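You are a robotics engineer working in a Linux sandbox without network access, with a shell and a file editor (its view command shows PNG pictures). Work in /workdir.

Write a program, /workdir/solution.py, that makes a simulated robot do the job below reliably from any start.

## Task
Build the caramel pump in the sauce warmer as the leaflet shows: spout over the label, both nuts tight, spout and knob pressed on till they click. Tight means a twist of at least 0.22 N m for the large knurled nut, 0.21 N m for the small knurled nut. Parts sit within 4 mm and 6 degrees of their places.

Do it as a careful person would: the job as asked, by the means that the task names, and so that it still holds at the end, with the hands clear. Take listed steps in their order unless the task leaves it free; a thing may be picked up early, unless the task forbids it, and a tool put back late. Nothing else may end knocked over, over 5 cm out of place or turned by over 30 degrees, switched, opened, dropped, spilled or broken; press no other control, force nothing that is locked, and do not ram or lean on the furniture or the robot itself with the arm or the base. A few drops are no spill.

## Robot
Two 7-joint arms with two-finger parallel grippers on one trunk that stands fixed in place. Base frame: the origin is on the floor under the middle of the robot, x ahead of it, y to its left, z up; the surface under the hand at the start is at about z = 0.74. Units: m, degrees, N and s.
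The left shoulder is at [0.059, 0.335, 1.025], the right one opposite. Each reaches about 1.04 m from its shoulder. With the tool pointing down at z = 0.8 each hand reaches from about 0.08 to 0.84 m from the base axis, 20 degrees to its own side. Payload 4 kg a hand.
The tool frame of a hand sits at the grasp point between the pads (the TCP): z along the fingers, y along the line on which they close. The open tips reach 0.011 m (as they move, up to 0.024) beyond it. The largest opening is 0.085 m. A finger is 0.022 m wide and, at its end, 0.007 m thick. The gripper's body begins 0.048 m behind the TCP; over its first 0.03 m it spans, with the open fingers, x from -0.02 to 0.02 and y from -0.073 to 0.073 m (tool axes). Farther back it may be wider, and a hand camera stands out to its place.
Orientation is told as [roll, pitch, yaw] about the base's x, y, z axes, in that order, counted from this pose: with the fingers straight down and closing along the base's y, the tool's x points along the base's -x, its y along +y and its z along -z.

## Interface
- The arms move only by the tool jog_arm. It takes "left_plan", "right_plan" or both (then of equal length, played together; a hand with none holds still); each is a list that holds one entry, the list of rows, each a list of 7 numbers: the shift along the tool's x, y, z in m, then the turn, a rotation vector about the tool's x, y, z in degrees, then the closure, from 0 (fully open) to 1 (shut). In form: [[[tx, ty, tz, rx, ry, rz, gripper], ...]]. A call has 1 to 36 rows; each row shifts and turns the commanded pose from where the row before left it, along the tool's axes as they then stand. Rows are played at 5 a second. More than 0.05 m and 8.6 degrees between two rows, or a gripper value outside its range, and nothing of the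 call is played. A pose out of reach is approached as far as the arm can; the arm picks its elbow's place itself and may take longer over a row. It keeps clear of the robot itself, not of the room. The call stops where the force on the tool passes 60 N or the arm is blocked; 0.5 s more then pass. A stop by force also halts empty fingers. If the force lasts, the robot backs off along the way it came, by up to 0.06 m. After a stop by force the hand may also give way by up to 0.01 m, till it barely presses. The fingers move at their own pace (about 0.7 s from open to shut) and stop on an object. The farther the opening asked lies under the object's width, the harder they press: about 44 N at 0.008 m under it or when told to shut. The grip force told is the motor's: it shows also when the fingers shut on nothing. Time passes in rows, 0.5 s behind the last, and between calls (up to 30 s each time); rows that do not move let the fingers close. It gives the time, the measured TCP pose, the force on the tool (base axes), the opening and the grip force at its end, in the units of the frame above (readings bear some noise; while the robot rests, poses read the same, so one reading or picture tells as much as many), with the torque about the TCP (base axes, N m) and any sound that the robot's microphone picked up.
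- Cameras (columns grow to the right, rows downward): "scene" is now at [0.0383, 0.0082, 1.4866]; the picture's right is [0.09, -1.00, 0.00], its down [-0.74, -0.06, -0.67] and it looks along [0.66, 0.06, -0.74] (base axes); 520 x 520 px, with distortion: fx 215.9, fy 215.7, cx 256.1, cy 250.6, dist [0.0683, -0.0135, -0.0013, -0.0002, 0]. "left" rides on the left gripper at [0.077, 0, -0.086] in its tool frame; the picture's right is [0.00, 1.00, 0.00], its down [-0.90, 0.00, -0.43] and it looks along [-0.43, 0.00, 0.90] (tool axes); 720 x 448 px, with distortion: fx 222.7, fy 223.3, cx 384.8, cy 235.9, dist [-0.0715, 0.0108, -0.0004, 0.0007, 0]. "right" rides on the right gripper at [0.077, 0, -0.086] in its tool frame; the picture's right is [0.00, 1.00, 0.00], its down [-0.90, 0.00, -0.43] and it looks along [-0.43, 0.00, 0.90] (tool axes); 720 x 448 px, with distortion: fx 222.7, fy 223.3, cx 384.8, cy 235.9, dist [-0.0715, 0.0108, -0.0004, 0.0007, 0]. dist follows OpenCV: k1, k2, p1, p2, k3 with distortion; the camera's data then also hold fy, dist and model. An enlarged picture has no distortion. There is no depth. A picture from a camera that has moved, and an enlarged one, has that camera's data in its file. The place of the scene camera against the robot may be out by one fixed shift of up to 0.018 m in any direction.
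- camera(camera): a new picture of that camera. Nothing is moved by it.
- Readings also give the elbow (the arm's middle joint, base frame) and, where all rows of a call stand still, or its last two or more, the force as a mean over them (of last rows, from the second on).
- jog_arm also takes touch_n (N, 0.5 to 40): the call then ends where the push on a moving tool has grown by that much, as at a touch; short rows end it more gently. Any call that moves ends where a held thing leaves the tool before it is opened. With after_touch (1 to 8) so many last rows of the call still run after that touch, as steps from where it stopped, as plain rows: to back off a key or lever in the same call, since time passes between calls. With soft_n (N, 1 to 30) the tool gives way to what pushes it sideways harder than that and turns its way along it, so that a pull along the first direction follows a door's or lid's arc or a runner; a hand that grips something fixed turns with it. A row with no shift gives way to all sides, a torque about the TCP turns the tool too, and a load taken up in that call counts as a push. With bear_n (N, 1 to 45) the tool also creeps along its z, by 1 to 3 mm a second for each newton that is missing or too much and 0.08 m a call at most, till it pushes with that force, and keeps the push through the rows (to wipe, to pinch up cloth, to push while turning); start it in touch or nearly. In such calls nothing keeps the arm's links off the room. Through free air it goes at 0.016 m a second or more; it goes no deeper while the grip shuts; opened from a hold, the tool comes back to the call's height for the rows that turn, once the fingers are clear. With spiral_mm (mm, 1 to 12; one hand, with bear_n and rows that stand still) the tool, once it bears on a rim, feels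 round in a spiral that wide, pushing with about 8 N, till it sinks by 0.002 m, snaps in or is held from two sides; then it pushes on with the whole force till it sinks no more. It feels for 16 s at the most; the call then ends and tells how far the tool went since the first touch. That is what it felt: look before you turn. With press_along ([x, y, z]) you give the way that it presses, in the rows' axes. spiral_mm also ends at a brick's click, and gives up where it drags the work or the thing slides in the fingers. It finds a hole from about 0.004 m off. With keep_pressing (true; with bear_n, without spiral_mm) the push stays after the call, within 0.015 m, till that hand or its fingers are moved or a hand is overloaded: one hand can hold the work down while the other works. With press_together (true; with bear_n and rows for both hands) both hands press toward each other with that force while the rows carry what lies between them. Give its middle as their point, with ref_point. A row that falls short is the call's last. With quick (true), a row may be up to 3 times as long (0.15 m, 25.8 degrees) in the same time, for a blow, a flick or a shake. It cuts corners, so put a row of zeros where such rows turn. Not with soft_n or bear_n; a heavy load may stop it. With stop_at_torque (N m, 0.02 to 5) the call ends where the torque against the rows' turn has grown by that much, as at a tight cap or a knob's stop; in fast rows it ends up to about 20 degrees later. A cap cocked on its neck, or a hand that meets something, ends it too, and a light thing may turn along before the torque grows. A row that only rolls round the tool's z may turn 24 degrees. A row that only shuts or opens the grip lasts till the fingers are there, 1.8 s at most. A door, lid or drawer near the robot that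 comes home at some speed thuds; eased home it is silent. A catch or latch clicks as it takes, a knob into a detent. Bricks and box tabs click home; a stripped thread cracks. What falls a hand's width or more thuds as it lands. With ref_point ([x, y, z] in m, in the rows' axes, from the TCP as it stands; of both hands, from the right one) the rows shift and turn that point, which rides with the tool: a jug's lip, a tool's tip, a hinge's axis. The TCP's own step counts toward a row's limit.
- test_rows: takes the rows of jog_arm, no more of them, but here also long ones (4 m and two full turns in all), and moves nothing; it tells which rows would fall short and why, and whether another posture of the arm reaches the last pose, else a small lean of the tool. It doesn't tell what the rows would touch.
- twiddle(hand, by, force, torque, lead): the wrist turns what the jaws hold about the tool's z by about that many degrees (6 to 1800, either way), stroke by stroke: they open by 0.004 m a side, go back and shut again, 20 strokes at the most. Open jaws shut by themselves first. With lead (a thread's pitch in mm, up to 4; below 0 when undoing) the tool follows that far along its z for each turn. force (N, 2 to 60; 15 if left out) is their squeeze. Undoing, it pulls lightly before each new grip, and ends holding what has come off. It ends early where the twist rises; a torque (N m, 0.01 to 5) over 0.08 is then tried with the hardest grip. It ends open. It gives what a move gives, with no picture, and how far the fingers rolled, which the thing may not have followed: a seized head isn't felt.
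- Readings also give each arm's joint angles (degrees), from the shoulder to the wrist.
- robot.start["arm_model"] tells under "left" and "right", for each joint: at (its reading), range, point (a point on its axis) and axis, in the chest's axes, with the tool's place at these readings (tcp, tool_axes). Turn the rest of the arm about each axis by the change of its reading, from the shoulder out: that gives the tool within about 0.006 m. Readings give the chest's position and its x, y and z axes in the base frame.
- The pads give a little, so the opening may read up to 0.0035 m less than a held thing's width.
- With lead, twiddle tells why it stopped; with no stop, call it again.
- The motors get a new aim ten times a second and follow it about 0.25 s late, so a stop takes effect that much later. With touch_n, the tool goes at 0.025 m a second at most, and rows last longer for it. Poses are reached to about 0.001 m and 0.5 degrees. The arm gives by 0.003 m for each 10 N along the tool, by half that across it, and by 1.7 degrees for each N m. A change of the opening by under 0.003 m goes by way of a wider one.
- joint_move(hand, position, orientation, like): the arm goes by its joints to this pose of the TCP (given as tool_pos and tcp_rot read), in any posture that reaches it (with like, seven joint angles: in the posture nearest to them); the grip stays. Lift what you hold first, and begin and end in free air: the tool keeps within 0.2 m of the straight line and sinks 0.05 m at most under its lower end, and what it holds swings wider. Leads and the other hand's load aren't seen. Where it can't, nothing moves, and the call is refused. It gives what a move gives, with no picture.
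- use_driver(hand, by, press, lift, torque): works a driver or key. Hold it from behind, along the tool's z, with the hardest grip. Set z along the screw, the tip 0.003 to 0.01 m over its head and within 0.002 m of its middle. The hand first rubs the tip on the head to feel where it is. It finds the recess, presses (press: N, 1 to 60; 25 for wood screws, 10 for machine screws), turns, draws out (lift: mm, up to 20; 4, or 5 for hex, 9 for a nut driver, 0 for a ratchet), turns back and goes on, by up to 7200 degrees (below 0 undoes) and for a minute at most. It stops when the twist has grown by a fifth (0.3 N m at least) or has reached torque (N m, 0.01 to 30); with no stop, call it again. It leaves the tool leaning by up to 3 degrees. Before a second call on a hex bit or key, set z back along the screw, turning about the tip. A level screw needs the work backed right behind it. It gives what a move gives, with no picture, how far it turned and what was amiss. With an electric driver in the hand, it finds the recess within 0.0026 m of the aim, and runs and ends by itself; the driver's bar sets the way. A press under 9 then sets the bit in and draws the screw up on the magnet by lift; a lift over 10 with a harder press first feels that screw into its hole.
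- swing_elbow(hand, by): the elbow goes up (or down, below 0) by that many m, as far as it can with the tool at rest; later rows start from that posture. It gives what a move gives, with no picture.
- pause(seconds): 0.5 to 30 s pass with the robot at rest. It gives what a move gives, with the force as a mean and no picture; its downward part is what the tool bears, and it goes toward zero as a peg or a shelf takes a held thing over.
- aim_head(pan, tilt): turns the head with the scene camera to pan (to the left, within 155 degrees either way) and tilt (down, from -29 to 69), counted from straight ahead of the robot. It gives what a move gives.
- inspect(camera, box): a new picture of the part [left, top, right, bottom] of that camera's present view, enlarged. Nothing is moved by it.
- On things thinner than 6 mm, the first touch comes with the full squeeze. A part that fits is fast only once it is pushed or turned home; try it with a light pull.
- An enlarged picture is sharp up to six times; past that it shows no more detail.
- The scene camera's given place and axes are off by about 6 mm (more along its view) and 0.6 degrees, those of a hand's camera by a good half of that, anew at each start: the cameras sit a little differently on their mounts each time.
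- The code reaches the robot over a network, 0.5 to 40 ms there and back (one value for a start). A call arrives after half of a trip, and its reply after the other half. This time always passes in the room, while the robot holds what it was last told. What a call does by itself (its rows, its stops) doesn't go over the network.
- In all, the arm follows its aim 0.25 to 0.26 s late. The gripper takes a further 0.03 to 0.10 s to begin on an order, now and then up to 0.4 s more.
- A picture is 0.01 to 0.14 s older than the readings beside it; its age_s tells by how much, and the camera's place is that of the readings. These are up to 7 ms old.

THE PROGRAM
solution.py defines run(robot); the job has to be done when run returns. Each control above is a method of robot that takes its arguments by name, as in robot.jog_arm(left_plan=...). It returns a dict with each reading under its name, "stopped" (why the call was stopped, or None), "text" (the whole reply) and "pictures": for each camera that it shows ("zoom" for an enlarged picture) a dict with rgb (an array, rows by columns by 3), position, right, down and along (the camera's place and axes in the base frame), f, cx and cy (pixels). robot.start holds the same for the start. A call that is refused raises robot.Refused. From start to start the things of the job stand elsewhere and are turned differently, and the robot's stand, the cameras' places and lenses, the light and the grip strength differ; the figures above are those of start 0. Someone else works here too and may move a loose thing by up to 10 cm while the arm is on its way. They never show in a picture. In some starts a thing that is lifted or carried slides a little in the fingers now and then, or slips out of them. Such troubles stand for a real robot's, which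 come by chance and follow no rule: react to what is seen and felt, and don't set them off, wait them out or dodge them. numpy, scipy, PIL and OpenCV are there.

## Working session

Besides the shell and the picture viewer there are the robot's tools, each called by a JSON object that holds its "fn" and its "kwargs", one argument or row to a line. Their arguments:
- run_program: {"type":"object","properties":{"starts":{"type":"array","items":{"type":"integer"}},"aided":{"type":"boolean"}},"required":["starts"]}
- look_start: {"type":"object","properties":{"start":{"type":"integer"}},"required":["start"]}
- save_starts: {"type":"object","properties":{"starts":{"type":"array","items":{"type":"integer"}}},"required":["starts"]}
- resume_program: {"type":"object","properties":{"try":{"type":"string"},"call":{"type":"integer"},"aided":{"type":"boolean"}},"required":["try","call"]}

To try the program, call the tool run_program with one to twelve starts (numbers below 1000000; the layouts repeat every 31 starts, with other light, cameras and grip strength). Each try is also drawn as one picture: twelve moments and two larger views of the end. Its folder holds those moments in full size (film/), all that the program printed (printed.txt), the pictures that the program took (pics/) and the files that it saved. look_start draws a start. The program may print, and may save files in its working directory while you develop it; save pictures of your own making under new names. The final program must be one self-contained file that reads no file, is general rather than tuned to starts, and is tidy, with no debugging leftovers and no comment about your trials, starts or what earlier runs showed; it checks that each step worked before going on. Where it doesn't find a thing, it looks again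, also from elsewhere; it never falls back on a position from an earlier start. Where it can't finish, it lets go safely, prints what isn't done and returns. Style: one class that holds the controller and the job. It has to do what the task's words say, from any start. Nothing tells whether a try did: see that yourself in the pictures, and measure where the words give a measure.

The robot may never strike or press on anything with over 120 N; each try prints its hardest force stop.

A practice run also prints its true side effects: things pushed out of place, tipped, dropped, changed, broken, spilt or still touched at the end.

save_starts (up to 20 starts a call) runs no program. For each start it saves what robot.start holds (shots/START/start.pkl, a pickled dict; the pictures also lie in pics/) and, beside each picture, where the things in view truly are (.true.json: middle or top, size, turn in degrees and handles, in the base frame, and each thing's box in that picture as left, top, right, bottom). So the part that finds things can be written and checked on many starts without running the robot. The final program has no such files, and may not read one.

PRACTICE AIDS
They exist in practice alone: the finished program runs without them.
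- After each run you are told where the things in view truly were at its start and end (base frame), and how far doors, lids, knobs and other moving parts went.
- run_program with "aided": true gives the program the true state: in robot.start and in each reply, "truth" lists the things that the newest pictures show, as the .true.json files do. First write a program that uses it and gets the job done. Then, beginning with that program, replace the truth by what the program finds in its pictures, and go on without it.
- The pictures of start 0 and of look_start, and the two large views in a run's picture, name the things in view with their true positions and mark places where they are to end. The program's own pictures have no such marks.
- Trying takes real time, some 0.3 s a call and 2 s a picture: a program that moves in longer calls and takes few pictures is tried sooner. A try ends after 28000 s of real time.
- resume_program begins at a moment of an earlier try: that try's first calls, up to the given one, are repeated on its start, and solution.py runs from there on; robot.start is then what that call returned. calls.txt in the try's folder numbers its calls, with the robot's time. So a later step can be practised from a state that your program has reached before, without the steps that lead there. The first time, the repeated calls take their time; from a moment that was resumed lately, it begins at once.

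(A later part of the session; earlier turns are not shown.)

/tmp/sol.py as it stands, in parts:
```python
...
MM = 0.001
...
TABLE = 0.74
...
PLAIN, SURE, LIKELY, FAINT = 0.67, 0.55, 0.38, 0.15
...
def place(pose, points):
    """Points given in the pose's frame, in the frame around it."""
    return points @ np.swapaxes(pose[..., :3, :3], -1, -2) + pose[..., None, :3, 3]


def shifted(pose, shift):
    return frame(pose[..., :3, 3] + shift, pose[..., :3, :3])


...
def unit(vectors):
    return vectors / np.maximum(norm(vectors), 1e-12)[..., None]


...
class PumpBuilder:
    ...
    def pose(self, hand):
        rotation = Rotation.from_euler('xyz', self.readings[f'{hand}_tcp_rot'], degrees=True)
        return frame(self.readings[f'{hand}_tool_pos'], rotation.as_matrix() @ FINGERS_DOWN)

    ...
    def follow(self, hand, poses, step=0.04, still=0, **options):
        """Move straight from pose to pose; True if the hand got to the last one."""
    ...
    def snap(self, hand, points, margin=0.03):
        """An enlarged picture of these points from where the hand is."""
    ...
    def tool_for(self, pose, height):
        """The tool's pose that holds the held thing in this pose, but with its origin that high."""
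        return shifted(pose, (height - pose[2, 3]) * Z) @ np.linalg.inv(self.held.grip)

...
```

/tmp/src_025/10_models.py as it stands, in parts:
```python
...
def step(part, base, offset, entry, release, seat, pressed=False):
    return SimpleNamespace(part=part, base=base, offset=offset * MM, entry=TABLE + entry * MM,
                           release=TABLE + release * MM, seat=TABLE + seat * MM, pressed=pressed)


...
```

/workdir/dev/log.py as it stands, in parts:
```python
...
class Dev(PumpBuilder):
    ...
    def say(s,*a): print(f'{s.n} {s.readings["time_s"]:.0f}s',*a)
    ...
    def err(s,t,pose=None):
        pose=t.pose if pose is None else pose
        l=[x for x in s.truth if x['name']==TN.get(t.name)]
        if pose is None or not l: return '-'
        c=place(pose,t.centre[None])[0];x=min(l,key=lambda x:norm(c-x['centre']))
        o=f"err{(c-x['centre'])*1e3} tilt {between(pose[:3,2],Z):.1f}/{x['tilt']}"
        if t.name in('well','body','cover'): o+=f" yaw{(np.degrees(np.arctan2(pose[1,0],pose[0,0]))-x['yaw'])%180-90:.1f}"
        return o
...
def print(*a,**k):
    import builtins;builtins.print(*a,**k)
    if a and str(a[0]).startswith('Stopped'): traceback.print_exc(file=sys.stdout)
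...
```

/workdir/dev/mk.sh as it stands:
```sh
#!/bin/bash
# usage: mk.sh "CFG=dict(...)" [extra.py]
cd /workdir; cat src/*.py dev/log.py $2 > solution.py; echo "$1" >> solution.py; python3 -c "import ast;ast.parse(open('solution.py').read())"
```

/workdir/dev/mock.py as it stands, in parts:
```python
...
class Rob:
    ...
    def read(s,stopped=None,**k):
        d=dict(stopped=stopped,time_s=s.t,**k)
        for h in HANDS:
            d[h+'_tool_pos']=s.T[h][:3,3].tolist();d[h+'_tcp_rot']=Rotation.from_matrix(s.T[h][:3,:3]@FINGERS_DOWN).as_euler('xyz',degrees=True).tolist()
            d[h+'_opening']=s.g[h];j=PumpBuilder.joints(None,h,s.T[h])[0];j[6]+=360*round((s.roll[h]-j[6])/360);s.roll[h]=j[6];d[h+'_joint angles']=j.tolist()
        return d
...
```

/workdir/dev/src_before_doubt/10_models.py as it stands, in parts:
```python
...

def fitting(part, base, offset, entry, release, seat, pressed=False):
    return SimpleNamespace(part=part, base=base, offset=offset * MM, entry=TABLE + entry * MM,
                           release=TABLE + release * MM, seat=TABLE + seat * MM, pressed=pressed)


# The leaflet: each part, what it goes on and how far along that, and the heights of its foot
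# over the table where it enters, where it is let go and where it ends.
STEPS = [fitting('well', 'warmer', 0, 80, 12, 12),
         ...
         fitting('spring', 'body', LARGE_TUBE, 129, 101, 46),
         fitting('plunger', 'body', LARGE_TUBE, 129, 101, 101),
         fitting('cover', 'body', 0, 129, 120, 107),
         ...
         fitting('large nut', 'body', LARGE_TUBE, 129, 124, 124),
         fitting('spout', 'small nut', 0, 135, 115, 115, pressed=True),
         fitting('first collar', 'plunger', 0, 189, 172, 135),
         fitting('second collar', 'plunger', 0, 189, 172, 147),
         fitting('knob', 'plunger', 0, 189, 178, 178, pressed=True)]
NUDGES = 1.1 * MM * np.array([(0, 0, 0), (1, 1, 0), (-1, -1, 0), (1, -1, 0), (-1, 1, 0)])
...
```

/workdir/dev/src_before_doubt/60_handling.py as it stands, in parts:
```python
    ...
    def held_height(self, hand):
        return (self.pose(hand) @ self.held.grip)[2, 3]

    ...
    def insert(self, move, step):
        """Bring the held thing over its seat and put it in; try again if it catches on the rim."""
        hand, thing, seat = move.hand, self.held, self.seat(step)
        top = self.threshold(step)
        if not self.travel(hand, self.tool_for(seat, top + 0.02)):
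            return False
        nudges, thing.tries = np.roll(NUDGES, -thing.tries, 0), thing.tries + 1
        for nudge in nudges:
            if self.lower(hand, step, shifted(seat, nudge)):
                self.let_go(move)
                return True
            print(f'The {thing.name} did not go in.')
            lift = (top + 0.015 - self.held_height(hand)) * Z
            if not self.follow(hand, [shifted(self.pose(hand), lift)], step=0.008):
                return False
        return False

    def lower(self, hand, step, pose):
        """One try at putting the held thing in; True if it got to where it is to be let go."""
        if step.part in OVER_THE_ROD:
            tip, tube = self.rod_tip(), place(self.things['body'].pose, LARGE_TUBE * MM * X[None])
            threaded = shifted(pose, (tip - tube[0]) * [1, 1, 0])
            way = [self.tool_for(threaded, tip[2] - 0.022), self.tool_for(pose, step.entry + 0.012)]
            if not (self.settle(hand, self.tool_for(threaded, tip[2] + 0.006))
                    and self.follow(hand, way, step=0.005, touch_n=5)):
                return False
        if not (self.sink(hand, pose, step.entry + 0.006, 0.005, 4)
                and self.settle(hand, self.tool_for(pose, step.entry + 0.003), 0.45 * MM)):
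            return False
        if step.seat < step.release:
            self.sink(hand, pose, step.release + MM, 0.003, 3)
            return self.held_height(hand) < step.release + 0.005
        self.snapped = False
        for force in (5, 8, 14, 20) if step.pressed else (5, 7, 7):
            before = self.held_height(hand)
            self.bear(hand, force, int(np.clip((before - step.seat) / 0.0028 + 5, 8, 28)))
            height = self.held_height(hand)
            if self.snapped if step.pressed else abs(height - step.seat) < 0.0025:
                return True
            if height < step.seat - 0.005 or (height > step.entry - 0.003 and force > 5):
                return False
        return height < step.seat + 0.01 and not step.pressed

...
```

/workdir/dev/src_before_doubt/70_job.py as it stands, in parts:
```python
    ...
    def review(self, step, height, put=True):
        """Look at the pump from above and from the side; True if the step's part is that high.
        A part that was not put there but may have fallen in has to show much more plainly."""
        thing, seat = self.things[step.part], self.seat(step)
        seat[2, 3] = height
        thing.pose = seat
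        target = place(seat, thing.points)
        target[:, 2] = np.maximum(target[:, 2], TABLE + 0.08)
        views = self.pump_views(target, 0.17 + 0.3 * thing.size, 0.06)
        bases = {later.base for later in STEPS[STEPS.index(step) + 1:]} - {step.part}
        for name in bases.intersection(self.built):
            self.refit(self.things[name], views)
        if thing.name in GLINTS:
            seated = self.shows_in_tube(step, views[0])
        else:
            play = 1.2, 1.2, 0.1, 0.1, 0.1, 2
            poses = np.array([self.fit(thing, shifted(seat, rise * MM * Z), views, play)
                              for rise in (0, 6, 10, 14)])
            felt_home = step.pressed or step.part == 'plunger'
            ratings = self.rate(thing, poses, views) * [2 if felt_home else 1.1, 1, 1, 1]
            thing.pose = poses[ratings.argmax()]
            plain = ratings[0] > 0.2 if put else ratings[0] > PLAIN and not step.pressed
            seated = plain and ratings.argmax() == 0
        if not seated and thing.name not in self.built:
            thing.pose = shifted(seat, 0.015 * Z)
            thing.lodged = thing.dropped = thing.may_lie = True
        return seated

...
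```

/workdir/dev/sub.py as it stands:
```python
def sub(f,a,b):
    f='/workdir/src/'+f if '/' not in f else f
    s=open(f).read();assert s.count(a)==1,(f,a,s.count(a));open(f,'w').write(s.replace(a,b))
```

```bash
cd /workdir; cp -r src dev/src_038; python - <<'E'
import sys; sys.path.insert(0,'dev')
from sub import sub
sub('70_job.py','plain = ratings[0] > 0.2 if put','plain = ratings[0] > SURE if put')
sub('70_job.py','has to show much more plainly','has to show more plainly')
sub('60_handling.py','''        """Bring the held thing over its seat and put it in; try again if it catches on the rim."""''',
'''        """Bring the held thing over its seat and put it in; try again if it catches on the rim.
        One that passes the rim and still misses its seat is askew in the fingers."""''')
sub('60_handling.py','''            lift = (top + 0.015 - self.held_height(hand)) * Z
            if not self.follow(hand, [shifted(self.pose(hand), lift)], step=0.008):
                return False
''','''            height = self.held_height(hand)
            askew = height < step.entry - 0.008 and not step.pressed
            above = shifted(self.pose(hand), (top + 0.015 - height) * Z)
            if not self.follow(hand, [above], step=0.008) or askew:
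                return False
''')
sub('60_handling.py','''        for force in (5, 8, 14, 20) if step.pressed else (5, 7, 7):
''','''        for force in step.pushes:
''')
sub('10_models.py','''def fitting(part, base, offset, entry, release, seat, pressed=False):
    return SimpleNamespace(part=part, base=base, offset=offset * MM, entry=TABLE + entry * MM,
                           release=TABLE + release * MM, seat=TABLE + seat * MM, pressed=pressed)
''','''def fitting(part, base, offset, entry, release, seat, pushes=(5, 7, 7), pressed=False):
    return SimpleNamespace(part=part, base=base, offset=offset * MM, entry=TABLE + entry * MM,
                           release=TABLE + release * MM, seat=TABLE + seat * MM, pushes=pushes,
                           pressed=pressed)
''')
sub('10_models.py','''# The leaflet: each part, what it goes on and how far along that, and the heights of its foot
# over the table where it enters, where it is let go and where it ends.''','''# The leaflet: each part, what it goes on and how far along that, the heights of its foot over
# the table where it enters, where it is let go and where it ends, and the pushes (N) it may get.''')
sub('10_models.py',"129, 101, 101),","129, 101, 101, (5,)),")
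sub('10_models.py',"115, 115, pressed=True","115, 115, (5, 8, 14, 20), pressed=True")
sub('10_models.py',"178, 178, pressed=True","178, 178, (5, 8, 14, 20), pressed=True")
E
cat dev/x6.py
```

```text
# forced drops right over the seat, to practise the recovery
class Dev(Dev):
    over=None
    def lower(s,hand,step,pose):
        if s.over is None: s.over={};s.rng6=np.random.default_rng(int(s.readings['left_tool_pos'][0]*1e5+s.robot.start['right_tool_pos'][1]*-1e6))
        t=s.held
        if t.name not in s.over:
            s.over[t.name]=1
            if s.rng6.random()<CFG['over'].get(t.name,0):
                g=s.rng6;c=place(s.aim[hand]@t.grip,t.centre[None])[0];d=g.normal(0,1,3)*[1,1,0]*g.choice([.003,.008,.015])
                keep=s.opening[hand];s.follow(hand,[frame(c+d+.004*Z,turn(g.normal(0,3,3)))@frame(-c)@s.aim[hand]],.008)
                s.held=None;s.set_fingers(hand,min(.085,s.gap(hand)+.006));s.follow(hand,[shifted(s.aim[hand],.03*Z)],.01)
                s.set_fingers(hand,keep);s.held=t;s.say('FORCED DROP',t.name,d*1e3,f'gap {s.gap(hand)*1e3:.0f}')
                s.check_hold(hand)
                s.say('still held');return False
        return super().lower(hand,step,pose)
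```

```bash
cd /workdir; cat > dev/x7.py <<'E'

# forced plunger faults
class Dev(Dev):
    stage=0
    def peek7(s,hand,tag):
        t=s.held;s.snap(hand,place(s.pose(hand)@t.grip,t.points));s.say(tag,s.err(t,s.pose(hand)@t.grip))
    def lower(s,hand,step,pose):
        if step.part!='plunger': return super().lower(hand,step,pose)
        g=np.random.default_rng(int(s.readings['time_s']*1000));s.stage+=1;t=s.held
        free=unit(np.cross(s.aim[hand][:3,1],Z));free*=-np.sign(free[0])
        if s.stage==1:
            d=free*g.choice([3,5,8,12,-4,-9])*MM;s.say('FORCED OFFSET',d*1e3)
            ok=super().lower(hand,step,shifted(pose,d));s.peek7(hand,'after')
            return False
        if s.stage==2:
            push=g.choice([10,18,28,36])*MM;s.say('FORCED PIVOT',push*1e3)
            a=shifted(pose,free*.031);b=shifted(pose,free*(.028-push))
            s.follow(hand,[s.tool_for(a,step.entry+.015),s.tool_for(a,step.entry-.008),s.tool_for(b,step.entry-.009),s.tool_for(b,step.entry+.02),s.tool_for(pose,step.entry+.02)],.008)
            s.peek7(hand,'before');ok=super().lower(hand,step,pose);s.peek7(hand,'after');s.grip7=t.grip;return ok
        if t.grip is not s.grip7 and s.stage<100:
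            s.stage=100;d=np.array([-g.uniform(28,36),g.uniform(-9,9),0])*MM;s.say('FORCED INTO WELL',d*1e3)
            p=shifted(pose,d);s.follow(hand,[s.tool_for(p,step.entry+.02),s.tool_for(p,step.entry-.005)],.008,touch_n=5);return True
        return super().lower(hand,step,pose)
E
dev/mk.sh "CFG=dict(limit=1300,peek=0,until='cover')" dev/x7.py
```

```text
(no output)
```

{"fn": "run_program", "kwargs": {
  "starts": [302,310,311,312,313,316],
  "aided": true
}}

```text
start 302: the program ran to its end; ended at 1304 s after 702 calls; force stops 0; side effects: none; picture: runs/039_start302/film.png
truly, at the start (base frame, m): sauce well middle [0.555, 0.156, 0.787], turned -107.0 degrees; pump body middle [0.69, 0.355, 0.796], turned -24.0 degrees; large valve ball middle [0.51, 0.03, 0.749], turned 131.0 degrees; pump spring middle [0.677, -0.526, 0.767], turned 153.0 degrees; pump plunger middle [0.688, -0.273, 0.784], turned -173.0 degrees; pump cover middle [0.545, 0.371, 0.745], turned -156.0 degrees; portion collar middle [0.494, -0.054, 0.746], turned -90.0 degrees; portion collar middle [0.721, -0.118, 0.746], turned 41.0 degrees; large knurled nut middle [0.674, 0.139, 0.749], turned 136.0 degrees; small knurled nut middle [0.657, -0.348, 0.749], turned 106.0 degrees; pump spout middle [0.816, -0.446, 0.749], turned 117.0 degrees; brown pump knob middle [0.823, -0.167, 0.752], turned -159.0 degrees; drying board middle [0.575, -0.275, 0.753], turned -90.0 degrees
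truly, at the end (base frame, m): sauce well middle [0.66, -0.01, 0.799], turned -90.0 degrees; pump body middle [0.661, -0.01, 0.812], turned -89.0 degrees; large valve ball middle [0.688, -0.01, 0.775], turned 138.0 degrees; pump spring middle [0.688, -0.009, 0.813], turned -161.0 degrees; pump plunger middle [0.659, -0.008, 0.81], turned 109.0 degrees; pump cover middle [0.545, 0.371, 0.745], turned -156.0 degrees; portion collar middle [0.494, -0.054, 0.746], turned -90.0 degrees; portion collar middle [0.721, -0.118, 0.746], turned 41.0 degrees; large knurled nut middle [0.674, 0.139, 0.749], turned 136.0 degrees; small knurled nut middle [0.657, -0.348, 0.749], turned 106.0 degrees; pump spout middle [0.816, -0.446, 0.749], turned 117.0 degrees; brown pump knob middle [0.823, -0.167, 0.752], turned -159.0 degrees; drying board middle [0.575, -0.275, 0.753], turned -90.0 degrees

692 1281s study plunger True 0.36 v2 moved 70 err[  0.8  76.  -15.8] tilt 0.0/0
698 1291s study plunger True 0.34 v2 moved 115 err[ -0.3  71.8 -15.8] tilt 0.1/0
703 1304s end cpu 145 229 pics 377 MB

start 310: the program ran to its end; ended at 397 s after 218 calls; force stops 0; side effects: none; picture: runs/039_start310/film.png
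truly, at the start (base frame, m): sauce well middle [0.406, 0.068, 0.787], turned -169.0 degrees; pump body middle [0.546, 0.436, 0.796], turned -117.0 degrees; large valve ball middle [0.453, -0.092, 0.749], turned 60.0 degrees; small valve ball middle [0.747, -0.206, 0.746], turned -148.0 degrees; pump spring middle [0.391, -0.178, 0.767], turned -170.0 degrees; pump plunger middle [0.642, -0.25, 0.784], turned 129.0 degrees; pump cover middle [0.564, 0.218, 0.745], turned -97.0 degrees; portion collar middle [0.739, -0.046, 0.746], turned -73.0 degrees; portion collar middle [0.591, -0.137, 0.746], turned -7.0 degrees; large knurled nut middle [0.859, -0.206, 0.749], turned -64.0 degrees; small knurled nut middle [0.661, -0.106, 0.749], turned -123.0 degrees; pump spout middle [0.683, -0.363, 0.749], turned 128.0 degrees; brown pump knob middle [0.818, -0.102, 0.752], turned 34.0 degrees; drying board middle [0.525, -0.225, 0.753], turned -90.0 degrees; leaflet middle [0.791, 0.328, 0.873], turned -100.0 degrees
truly, at the end (base frame, m): sauce well middle [0.611, 0.041, 0.799], turned 90.0 degrees; pump body middle [0.61, 0.041, 0.812], turned -90.0 degrees; large valve ball middle [0.638, 0.041, 0.775], turned -96.0 degrees; small valve ball middle [0.573, 0.041, 0.772], turned -140.0 degrees; pump spring middle [0.639, 0.042, 0.813], turned 92.0 degrees; pump plunger middle [0.638, 0.042, 0.885], turned 158.0 degrees; pump cover middle [0.564, 0.218, 0.745], turned -97.0 degrees; portion collar middle [0.739, -0.046, 0.746], turned -73.0 degrees; portion collar middle [0.591, -0.137, 0.746], turned -7.0 degrees; large knurled nut middle [0.859, -0.206, 0.749], turned -64.0 degrees; small knurled nut middle [0.661, -0.106, 0.749], turned -123.0 degrees; pump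 spout middle [0.683, -0.363, 0.749], turned 128.0 degrees; brown pump knob middle [0.818, -0.102, 0.752], turned 34.0 degrees; drying board middle [0.525, -0.225, 0.753], turned -90.0 degrees; leaflet middle [0.791, 0.328, 0.873], turned -100.0 degrees
3] tilt 0.1/2
218 397s review plunger True  [41. 36. 34. 32.] err[-0.6 -1.5 -0. ] tilt 0.0/0 |body err[-0.3  0.2  0.4] tilt 0.1/0 yaw0.6
218 397s ===== cover cpu 31
218 397s end cpu 31 50 pics 353 MB

start 311: the program ran to its end; ended at 935 s after 521 calls; force stops 0; side effects: none; picture: runs/039_start311/film.png
truly, at the start (base frame, m): sauce well middle [0.628, 0.077, 0.787], turned 40.0 degrees; pump body middle [0.461, 0.019, 0.796], turned -120.0 degrees; large valve ball middle [0.636, -0.193, 0.749], turned 92.0 degrees; small valve ball middle [0.428, -0.507, 0.758], turned -26.0 degrees; pump spring middle [0.764, -0.314, 0.767], turned 29.0 degrees; pump plunger middle [0.445, -0.422, 0.784], turned 119.0 degrees; pump cover middle [0.567, 0.297, 0.745], turned 92.0 degrees; portion collar middle [0.84, -0.226, 0.746], turned -125.0 degrees; portion collar middle [0.418, -0.511, 0.746], turned -50.0 degrees; large knurled nut middle [0.905, -0.277, 0.749], turned -27.0 degrees; small knurled nut middle [0.685, -0.455, 0.749], turned 4.0 degrees; pump spout middle [0.698, -0.357, 0.749], turned -176.0 degrees; brown pump knob middle [0.408, -0.234, 0.752], turned -144.0 degrees; drying board middle [0.575, -0.375, 0.753], turned -90.0 degrees; leaflet middle [0.882, 0.049, 0.873], turned -87.0 degrees
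truly, at the end (base frame, m): sauce well middle [0.661, -0.109, 0.799], turned 90.0 degrees; pump body middle [0.662, -0.108, 0.812], turned -90.0 degrees; small valve ball middle [0.625, -0.109, 0.772], turned 39.0 degrees; pump spring middle [0.688, -0.108, 0.813], turned 50.0 degrees; pump plunger middle [0.658, -0.111, 0.81], turned 157.0 degrees; pump cover middle [0.567, 0.297, 0.745], turned 92.0 degrees; portion collar middle [0.84, -0.226, 0.746], turned -125.0 degrees; portion collar middle [0.418, -0.511, 0.746], turned -50.0 degrees; large knurled nut middle [0.905, -0.277, 0.749], turned -27.0 degrees; small knurled nut middle [0.685, -0.455, 0.749], turned 4.0 degrees; pump spout middle [0.698, -0.357, 0.749], turned -176.0 degrees; brown pump knob middle [0.408, -0.234, 0.752], turned -144.0 degrees; red tape gun middle [0.467, 0.845, 0.769], turned -70.0 degrees; drying board middle [0.575, -0.375, 0.753], turned -90.0 degrees
~~~~~~~~~~~^^^
  File "solution.py", line 1687, in plan_drag
    raise RuntimeError(f'no hand gets at the {thing.name}')
RuntimeError: no hand gets at the plunger
521 935s end cpu 119 145 pics 480 MB

start 312: the program ran to its end; ended at 419 s after 246 calls; force stops 0; side effects: none; picture: runs/039_start312/film.png
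truly, at the start (base frame, m): sauce well middle [0.42, 0.042, 0.787], turned -160.0 degrees; pump body middle [0.668, 0.283, 0.796], turned -100.0 degrees; large valve ball middle [0.684, -0.004, 0.761], turned -148.0 degrees; small valve ball middle [0.487, -0.294, 0.746], turned -124.0 degrees; pump spring middle [0.827, -0.3, 0.767], turned -86.0 degrees; pump plunger middle [0.878, -0.189, 0.784], turned -124.0 degrees; pump cover middle [0.544, 0.408, 0.745], turned -144.0 degrees; portion collar middle [0.684, -0.439, 0.746], turned -35.0 degrees; portion collar middle [0.685, -0.227, 0.746], turned 12.0 degrees; large knurled nut middle [0.733, 0.198, 0.749], turned 53.0 degrees; small knurled nut middle [0.743, 0.111, 0.749], turned -67.0 degrees; pump spout middle [0.437, -0.139, 0.749], turned -156.0 degrees; brown pump knob middle [0.68, -0.365, 0.752], turned 16.0 degrees; drying board middle [0.575, -0.275, 0.753], turned -90.0 degrees
truly, at the end (base frame, m): sauce well middle [0.661, -0.01, 0.799], turned 90.0 degrees; pump body middle [0.662, -0.01, 0.812], turned -90.0 degrees; small valve ball middle [0.625, -0.011, 0.772], turned -93.0 degrees; pump spring middle [0.69, -0.009, 0.813], turned -53.0 degrees; pump plunger middle [0.69, -0.01, 0.885], turned -110.0 degrees; pump cover middle [0.544, 0.408, 0.745], turned -144.0 degrees; portion collar middle [0.684, -0.439, 0.746], turned -35.0 degrees; portion collar middle [0.685, -0.227, 0.746], turned 12.0 degrees; large knurled nut middle [0.733, 0.198, 0.749], turned 53.0 degrees; small knurled nut middle [0.743, 0.111, 0.749], turned -67.0 degrees; pump spout middle [0.437, -0.139, 0.749], turned -156.0 degrees; brown pump knob middle [0.68, -0.365, 0.752], turned 16.0 degrees; drying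 board middle [0.575, -0.275, 0.753], turned -90.0 degrees
] tilt 0.3/0
246 419s review plunger True  [43. 35. 37. 33.] err[ 0.1 -2.1 -0. ] tilt 0.0/0 |body err[-0.3 -0.4  0.6] tilt 0.1/0 yaw-0.4
246 419s ===== cover cpu 31
246 419s end cpu 31 51 pics 356 MB

start 313: the program ran to its end; ended at 791 s after 449 calls; force stops 0; side effects: none; picture: runs/039_start313/film.png
truly, at the start (base frame, m): sauce well middle [0.497, 0.122, 0.787], turned -93.0 degrees; pump body middle [0.633, 0.243, 0.796], turned 88.0 degrees; large valve ball middle [0.555, -0.391, 0.757], turned -136.0 degrees; pump spring middle [0.636, -0.092, 0.767], turned 156.0 degrees; pump plunger middle [0.667, -0.172, 0.784], turned -77.0 degrees; pump cover middle [0.51, 0.445, 0.745], turned 16.0 degrees; portion collar middle [0.674, -0.268, 0.746], turned 56.0 degrees; portion collar middle [0.71, -0.423, 0.746], turned -125.0 degrees; large knurled nut middle [0.8, -0.1, 0.749], turned 132.0 degrees; small knurled nut middle [0.409, 0.013, 0.749], turned 22.0 degrees; pump spout middle [0.425, -0.109, 0.749], turned -173.0 degrees; brown pump knob middle [0.76, -0.301, 0.752], turned 81.0 degrees; drying board middle [0.565, -0.315, 0.753], turned -99.0 degrees
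truly, at the end (base frame, m): sauce well middle [0.611, -0.009, 0.799], turned -90.0 degrees; pump body middle [0.612, -0.008, 0.812], turned -90.0 degrees; large valve ball middle [0.639, -0.008, 0.775], turned 163.0 degrees; pump plunger middle [0.603, -0.014, 0.81], turned -16.0 degrees; pump cover middle [0.51, 0.445, 0.745], turned 16.0 degrees; portion collar middle [0.674, -0.268, 0.746], turned 56.0 degrees; portion collar middle [0.71, -0.423, 0.746], turned -125.0 degrees; large knurled nut middle [0.8, -0.1, 0.749], turned 132.0 degrees; small knurled nut middle [0.409, 0.013, 0.749], turned 22.0 degrees; pump spout middle [0.425, -0.109, 0.749], turned -173.0 degrees; brown pump knob middle [0.76, -0.301, 0.752], turned 81.0 degrees
~~~~~~~~~~~~^^^
  File "solution.py", line 1687, in plan_drag
    raise RuntimeError(f'no hand gets at the {thing.name}')
RuntimeError: no hand gets at the plunger
449 791s end cpu 88 107 pics 377 MB

start 316: the program ran to its end; ended at 1015 s after 582 calls; force stops 0; side effects: none; picture: runs/039_start316/film.png
truly, at the start (base frame, m): sauce well middle [0.656, 0.125, 0.787], turned -179.0 degrees; pump body middle [0.541, 0.256, 0.796], turned -71.0 degrees; large valve ball middle [0.742, -0.264, 0.749], turned 90.0 degrees; small valve ball middle [0.616, -0.354, 0.746], turned -19.0 degrees; pump spring middle [0.697, -0.303, 0.767], turned -159.0 degrees; pump plunger middle [0.787, -0.093, 0.784], turned -87.0 degrees; pump cover middle [0.484, 0.41, 0.745], turned 89.0 degrees; portion collar middle [0.763, -0.193, 0.746], turned -16.0 degrees; portion collar middle [0.62, -0.439, 0.746], turned 112.0 degrees; large knurled nut middle [0.663, -0.145, 0.749], turned -109.0 degrees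; small knurled nut middle [0.465, -0.018, 0.749], turned -163.0 degrees; pump spout middle [0.804, -0.353, 0.749], turned -54.0 degrees; brown pump knob middle [0.65, -0.225, 0.752], turned 169.0 degrees; drying board middle [0.525, -0.275, 0.753], turned -90.0 degrees
truly, at the end (base frame, m): sauce well middle [0.611, -0.011, 0.799], turned -90.0 degrees; pump body middle [0.611, -0.01, 0.812], turned -90.0 degrees; large valve ball middle [0.639, -0.01, 0.775], turned 58.0 degrees; small valve ball middle [0.576, -0.011, 0.772], turned -34.0 degrees; pump spring middle [0.639, -0.012, 0.813], turned -125.0 degrees; pump cover middle [0.484, 0.41, 0.745], turned 89.0 degrees; portion collar middle [0.763, -0.193, 0.746], turned -16.0 degrees; portion collar middle [0.62, -0.439, 0.746], turned 112.0 degrees; large knurled nut middle [0.663, -0.145, 0.749], turned -109.0 degrees; small knurled nut middle [0.465, -0.018, 0.749], turned -163.0 degrees; pump spout middle [0.804, -0.353, 0.749], turned -54.0 degrees; brown pump knob middle [0.65, -0.225, 0.752], turned 169.0 degrees
solution.py", line 2023, in install
    raise RuntimeError(f'the {thing.name} would not go into its place')
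RuntimeError: the plunger would not go into its place
582 1015s end cpu 121 159 pics 401 MB
```

```bash
cd /workdir; for r in 302 310 311 312 313 316; do echo == $r; awk '/===== plunger/{p=1} p' runs/039_start$r/log.txt | grep -v "^The\|pick plunger True" | awk '{print} /review plunger/{c++} c&&/askew/{k++} k>=2{exit}' | cut -d' ' -f3- | sed 's/|body.*//; s/plunger //; s/  */ /g' | cut -c1-85 | grep -v "^study\|^plan\|set_down\|^ !" | head -14; done
```

```text
== 302
===== cpu 28
FORCED OFFSET [ 7.8 4.5 -0. ]
lower False h-seat 28.1 [-1.8, -0.1, 6.7]
after err[-0.1 -0.2 0.1] tilt 0.4/0
FORCED PIVOT 36.00000000000001
before err[ 4.1 2. -0.8] tilt 0.2/19
lower False h-seat 26.8 [0.1, 0.1, 4.2]
after err[ 3.9 1.8 -1.2] tilt 0.2/19
lower False h-seat 27.7 [0.0, -0.4, 4.3]
lower False h-seat 27.5 [-1.6, 0.3, 4.2]
lower False h-seat 27.2 [0.7, -0.6, 4.3]
FORCED INTO WELL [-30.9 7.3 0. ]
review False LODGED [12. 12. 12. 12.] err[30.3 -4. 90. ] tilt 0.0/0 
askew 0.38 err[ 77.6 -32.4 35.7] tilt 39.4/0
== 310
===== cpu 28
FORCED OFFSET [-4.3 -2.6 0. ]
lower False h-seat 28.0 [0.3, -0.9, 5.7]
after err[-0.7 -0.1 -0. ] tilt 0.2/1
FORCED PIVOT 10.0
before err[ 0.2 -0.2 0.1] tilt 0.0/3
lower True h-seat 0.3 [-0.9, 0.3, 4.3]
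after err[-0.4 -0.2 0.3] tilt 0.1/2
review True [41. 36. 34. 32.] err[-0.6 -1.5 -0. ] tilt 0.0/0 
===== cover cpu 31
end cpu 31 50 pics 353 MB
== 311
===== cpu 54
FORCED OFFSET [-2.9 -0.8 0. ]
lower True h-seat -0.1 [-0.1, -0.1, 4.2]
after err[ 0. -0.3 -0.1] tilt 0.2/0
FORCED PIVOT 36.00000000000001
before err[ 3.3 2.6 -1.1] tilt 0.1/18
lower False h-seat 26.5 [1.6, 0.5, 4.6]
after err[ 2.6 2.6 -0.5] tilt 0.5/18
lower False h-seat 27.1 [0.7, -0.4, 4.7]
lower False h-seat 26.8 [-0.3, -0.2, 3.3]
lower False h-seat 27.3 [0.4, 0.1, 4.5]
lower False h-seat 26.6 [0.7, 1.1, 4.5]
FORCED INTO WELL [-29.7 -3.7 0. ]
review False LODGED [10. 10. 11. 11.] err[31.6 3.7 90. ] tilt 0.0/0 
== 312
===== cpu 28
FORCED OFFSET [-2.6 -1.5 0. ]
lower False h-seat 27.6 [-0.1, -0.9, 3.9]
after err[ 1. 0.8 -0.4] tilt 0.1/0
FORCED PIVOT 10.0
before err[0.4 0.2 0.1] tilt 0.2/1
lower True h-seat -0.4 [0.1, -0.1, 5.2]
after err[ 0.6 0.1 -0.4] tilt 0.3/0
review True [43. 35. 37. 33.] err[ 0.1 -2.1 -0. ] tilt 0.0/0 
===== cover cpu 31
end cpu 31 51 pics 356 MB
== 313
===== cpu 29
FORCED OFFSET [-2.6 -1.5 0. ]
lower True h-seat 0.2 [-0.2, -0.1, 5.3]
after err[-0.4 -0.8 0.2] tilt 0.5/1
FORCED PIVOT 28.0
before err[1.9 0.2 0.1] tilt 0.3/11
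lower False h-seat 27.3 [0.0, -0.7, 5.0]
after err[ 1.9 0.3 -0.7] tilt 0.2/11
lower False h-seat 27.6 [-0.1, 0.1, 4.8]
lower False h-seat 27.1 [0.2, -0.5, 4.2]
lower False h-seat 27.5 [0.7, -0.5, 5.3]
lower False h-seat 27.5 [0.9, -0.7, 2.8]
FORCED INTO WELL [-33.9 -5.6 0. ]
review False LODGED [10. 10. 10. 10.] err[35. 6.5 90. ] tilt 0.0/0 
== 316
===== cpu 31
FORCED OFFSET [-10.4 -5.9 0. ]
lower False h-seat 28.2 [-0.8, -1.0, 3.9]
after err[-0.4 -0.3 0.2] tilt 0.0/0
FORCED PIVOT 28.0
before err[ 2. 1.5 -0.2] tilt 0.2/9
lower False h-seat 27.0 [-0.1, 0.0, 4.6]
after err[ 2. 1.2 -0. ] tilt 0.1/9
lower False h-seat 27.2 [-0.1, 0.2, 4.0]
lower False h-seat 27.1 [-0.5, 0.6, 4.5]
lower False h-seat 26.9 [1.5, -0.6, 4.4]
FORCED INTO WELL [-28.3 7.2 0. ]
review False LODGED [10. 10. 11. 10.] err[34.2 -2.9 90. ] tilt 0.0/0 
pick False gap 18.0 
```

```bash
cd /workdir; awk '/===== plunger/{p=1} p' runs/039_start302/log.txt | head -7 | cut -c1-150; python - <<'E'
import re
n0=int([l for l in open('runs/039_start302/log.txt') if 'pick plunger' in l][0].split()[0])
p=0
for l in open('runs/039_start302/trace.txt'):
    t=eval(l);d=t[4]
    if n0-1<=t[0]<=n0+8: print(t[0],t[2],round(d['time_s']-p,1),d.get('right_tool_pos'),d.get('right_tcp_rot'),d.get('right_joint angles'),d.get('right_finger_force'))
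    p=d.get('time_s',p)
E
cat runs/038_start302/pics/242_zoom.json; echo; awk 'NR>=203&&NR<=216' runs/038_start302/calls.txt | tr '\n' ';'
```

```text
221 398s ===== plunger cpu 28
223 403s study plunger True 0.91 v1 moved 1 err[-1.1 -0.4  0.1] tilt 0.0/0
223 403s plan plunger right final [689.3 -12.  841. ] tilt 10>10 pad [ 0.  0. 66.] 3s
232 416s pick plunger True gap 10.0 
233 420s FORCED OFFSET [ 7.8  4.5 -0. ]
236 426s lower plunger False h-seat 28.1 [-1.8, -0.1, 6.7]
237 426s after err[-0.1 -0.2  0.1] tilt 0.4/0
231 set_fingers 0.9 [0.6846, -0.273, 0.8189] [0.1, 10.0, -179.3] [-6.7, 51.2, -23.7, 75.6, 26.6, 48.3, -23.0] 30.6
232 pick 1.3 [0.6853, -0.2734, 0.8391] [0.1, 10.0, -179.3] [-6.9, 49.8, -24.3, 74.4, 25.7, 50.9, -22.1] 30.6
233 travel 3.8 [0.6874, -0.0137, 0.9683] [0.1, 10.2, -150.1] [17.6, 55.3, -31.2, 38.3, 26.5, 80.4, -6.5] 30.8
234 sink 1.3 [0.6954, -0.0086, 0.9535] [0.1, 10.2, -150.1] [18.3, 57.4, -30.7, 36.4, 26.7, 80.1, -6.2] 29.8
235 settle 0.9 [0.6952, -0.0087, 0.9509] [0.1, 10.2, -150.1] [18.2, 57.4, -30.7, 36.9, 26.7, 79.6, -6.3] 31.0
236 bear 3.8 [0.6958, -0.0084, 0.9478] [0.1, 10.4, -150.1] [18.1, 57.4, -30.6, 37.7, 26.7, 78.7, -6.5] 30.2
{"position": [0.7373, -0.2758, 0.9638], "right": [-0.0188, -0.9998, -0.0043], "down": [-0.9624, 0.017, 0.2712], "along": [-0.271, 0.0093, -0.9626], "f": 864.2, "cx": 359.3, "cy": 226.3, "age_s": 0.07}
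203 366.7 s jog_arm;204 366.7 s inspect;205 371.8 s jog_arm;206 371.9 s inspect;207 372.9 s jog_arm;208 375.2 s jog_arm;209 376.1 s jog_arm;210 377.1 s jog_arm;211 378.0 s jog_arm;212 379.1 s jog_arm;213 380.5 s jog_arm;214 384.2 s jog_arm;215 386.1 s jog_arm;216 387.8 s jog_arm;Traceback (most recent call last):
  File "<stdin>", line 6, in <module>
KeyError: 'time_s'
```

```bash
cd /workdir; cat src/*.py > solution.py; wc solution.py; awk 'length>100' solution.py; python -m pyflakes solution.py; python -c "import ast;ast.parse(open('solution.py').read())"; diff dev/final_038.py solution.py; grep -n "^class \|^def \|open(" solution.py
```

```text
  2046  13155 111110 solution.py
461c461
< def fitting(part, base, offset, entry, release, seat, pressed=False):
---
> def fitting(part, base, offset, entry, release, seat, pushes=(5, 7, 7), pressed=False):
463c463,464
<                            release=TABLE + release * MM, seat=TABLE + seat * MM, pressed=pressed)
---
>                            release=TABLE + release * MM, seat=TABLE + seat * MM, pushes=pushes,
>                            pressed=pressed)
466,467c467,468
< # The leaflet: each part, what it goes on and how far along that, and the heights of its foot
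< # over the table where it enters, where it is let go and where it ends.
---
> # The leaflet: each part, what it goes on and how far along that, the heights of its foot over
> # the table where it enters, where it is let go and where it ends, and the pushes (N) it may get.
473c474
<          fitting('plunger', 'body', LARGE_TUBE, 129, 101, 101),
---
>          fitting('plunger', 'body', LARGE_TUBE, 129, 101, 101, (5,)),
477c478
<          fitting('spout', 'small nut', 0, 135, 115, 115, pressed=True),
---
>          fitting('spout', 'small nut', 0, 135, 115, 115, (5, 8, 14, 20), pressed=True),
480c481
<          fitting('knob', 'plunger', 0, 189, 178, 178, pressed=True)]
---
>          fitting('knob', 'plunger', 0, 189, 178, 178, (5, 8, 14, 20), pressed=True)]
1799c1800,1801
<         """Bring the held thing over its seat and put it in; try again if it catches on the rim."""
---
>         """Bring the held thing over its seat and put it in; try again if it catches on the rim.
>         One that passes the rim and still misses its seat is askew in the fingers."""
1810,1811c1812,1815
<             lift = (top + 0.015 - self.held_height(hand)) * Z
<             if not self.follow(hand, [shifted(self.pose(hand), lift)], step=0.008):
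---
>             height = self.held_height(hand)
>             askew = height < step.entry - 0.008 and not step.pressed
>             above = shifted(self.pose(hand), (top + 0.015 - height) * Z)
>             if not self.follow(hand, [above], step=0.008) or askew:
1831c1835
<         for force in (5, 8, 14, 20) if step.pressed else (5, 7, 7):
---
>         for force in step.pushes:
1908c1912
<         A part that was not put there but may have fallen in has to show much more plainly."""
---
>         A part that was not put there but may have fallen in has to show more plainly."""
1927c1931
<             plain = ratings[0] > 0.2 if put else ratings[0] > PLAIN and not step.pressed
---
>             plain = ratings[0] > SURE if put else ratings[0] > PLAIN and not step.pressed
52:def turn(vector):
57:def angles(matrix):
62:def frame(origin=(0, 0, 0), rotation=np.eye(3)):
70:def spun(rows):
75:def place(pose, points):
80:def shifted(pose, shift):
84:def backed(pose, distance):
89:def norm(vectors):
93:def unit(vectors):
97:def dot(a, b):
101:def between(a, b):
106:def swing(a, b):
111:def wrap(degrees):
115:def grid(*axes):
120:def spread(low, high, step):
127:def box(x, y, z, colour=None):
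134:def rod(start, end, radius, colour=None):
142:def post(radius, low, high, colour=None, x=0):
147:def sphere(radius, colour):
152:def tub(outer, inner, floor, height, colour):
160:def moved(solids, pose):
164:def surface(solid, step):
180:def distance_to(solids, points):
196:def first_hit(solids, eyes, points, shrink=0.0):
221:def fingertip(opening):
226:def finger_solids(opening):
246:def line(start, end, radius=0):
253:def flanks(start, end, radius):
257:def ring(radius, z, x=0, y=0):
263:def drum(radius, low, high, x=0):
268:def border(a, b, z, corner=2):
275:def globe(radius, z):
281:def site(centre, width, depths, closing=Y, offsets=(0,), cost=0, hold='firm'):
290:def model(name, solids, edges, anchor, rests=((0, 0, 0),), symmetry=1, two_ended=False, sites=(),
317:def centre_of(thing, pose):
329:def endwise(height):
334:def nut(name, radius, bore, thread):
343:def ball(name, radius):
351:def collar(name):
358:def leaflet():
370:def catalogue():
461:def fitting(part, base, offset, entry, release, seat, pushes=(5, 7, 7), pressed=False):
493:def grasps(thing):
539:def likeness(shades, middle, width):
544:def outline(thing, eyes):
551:def templates(thing, eyes):
568:class PumpBuilder:
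2045:def run(robot):
python3.13: No module named pyflakes
```

```bash
cd /workdir; cp solution.py dev/final_040.py; rm -rf dev/src_040; cp -r src dev/src_040
```

```text
(no output)
```

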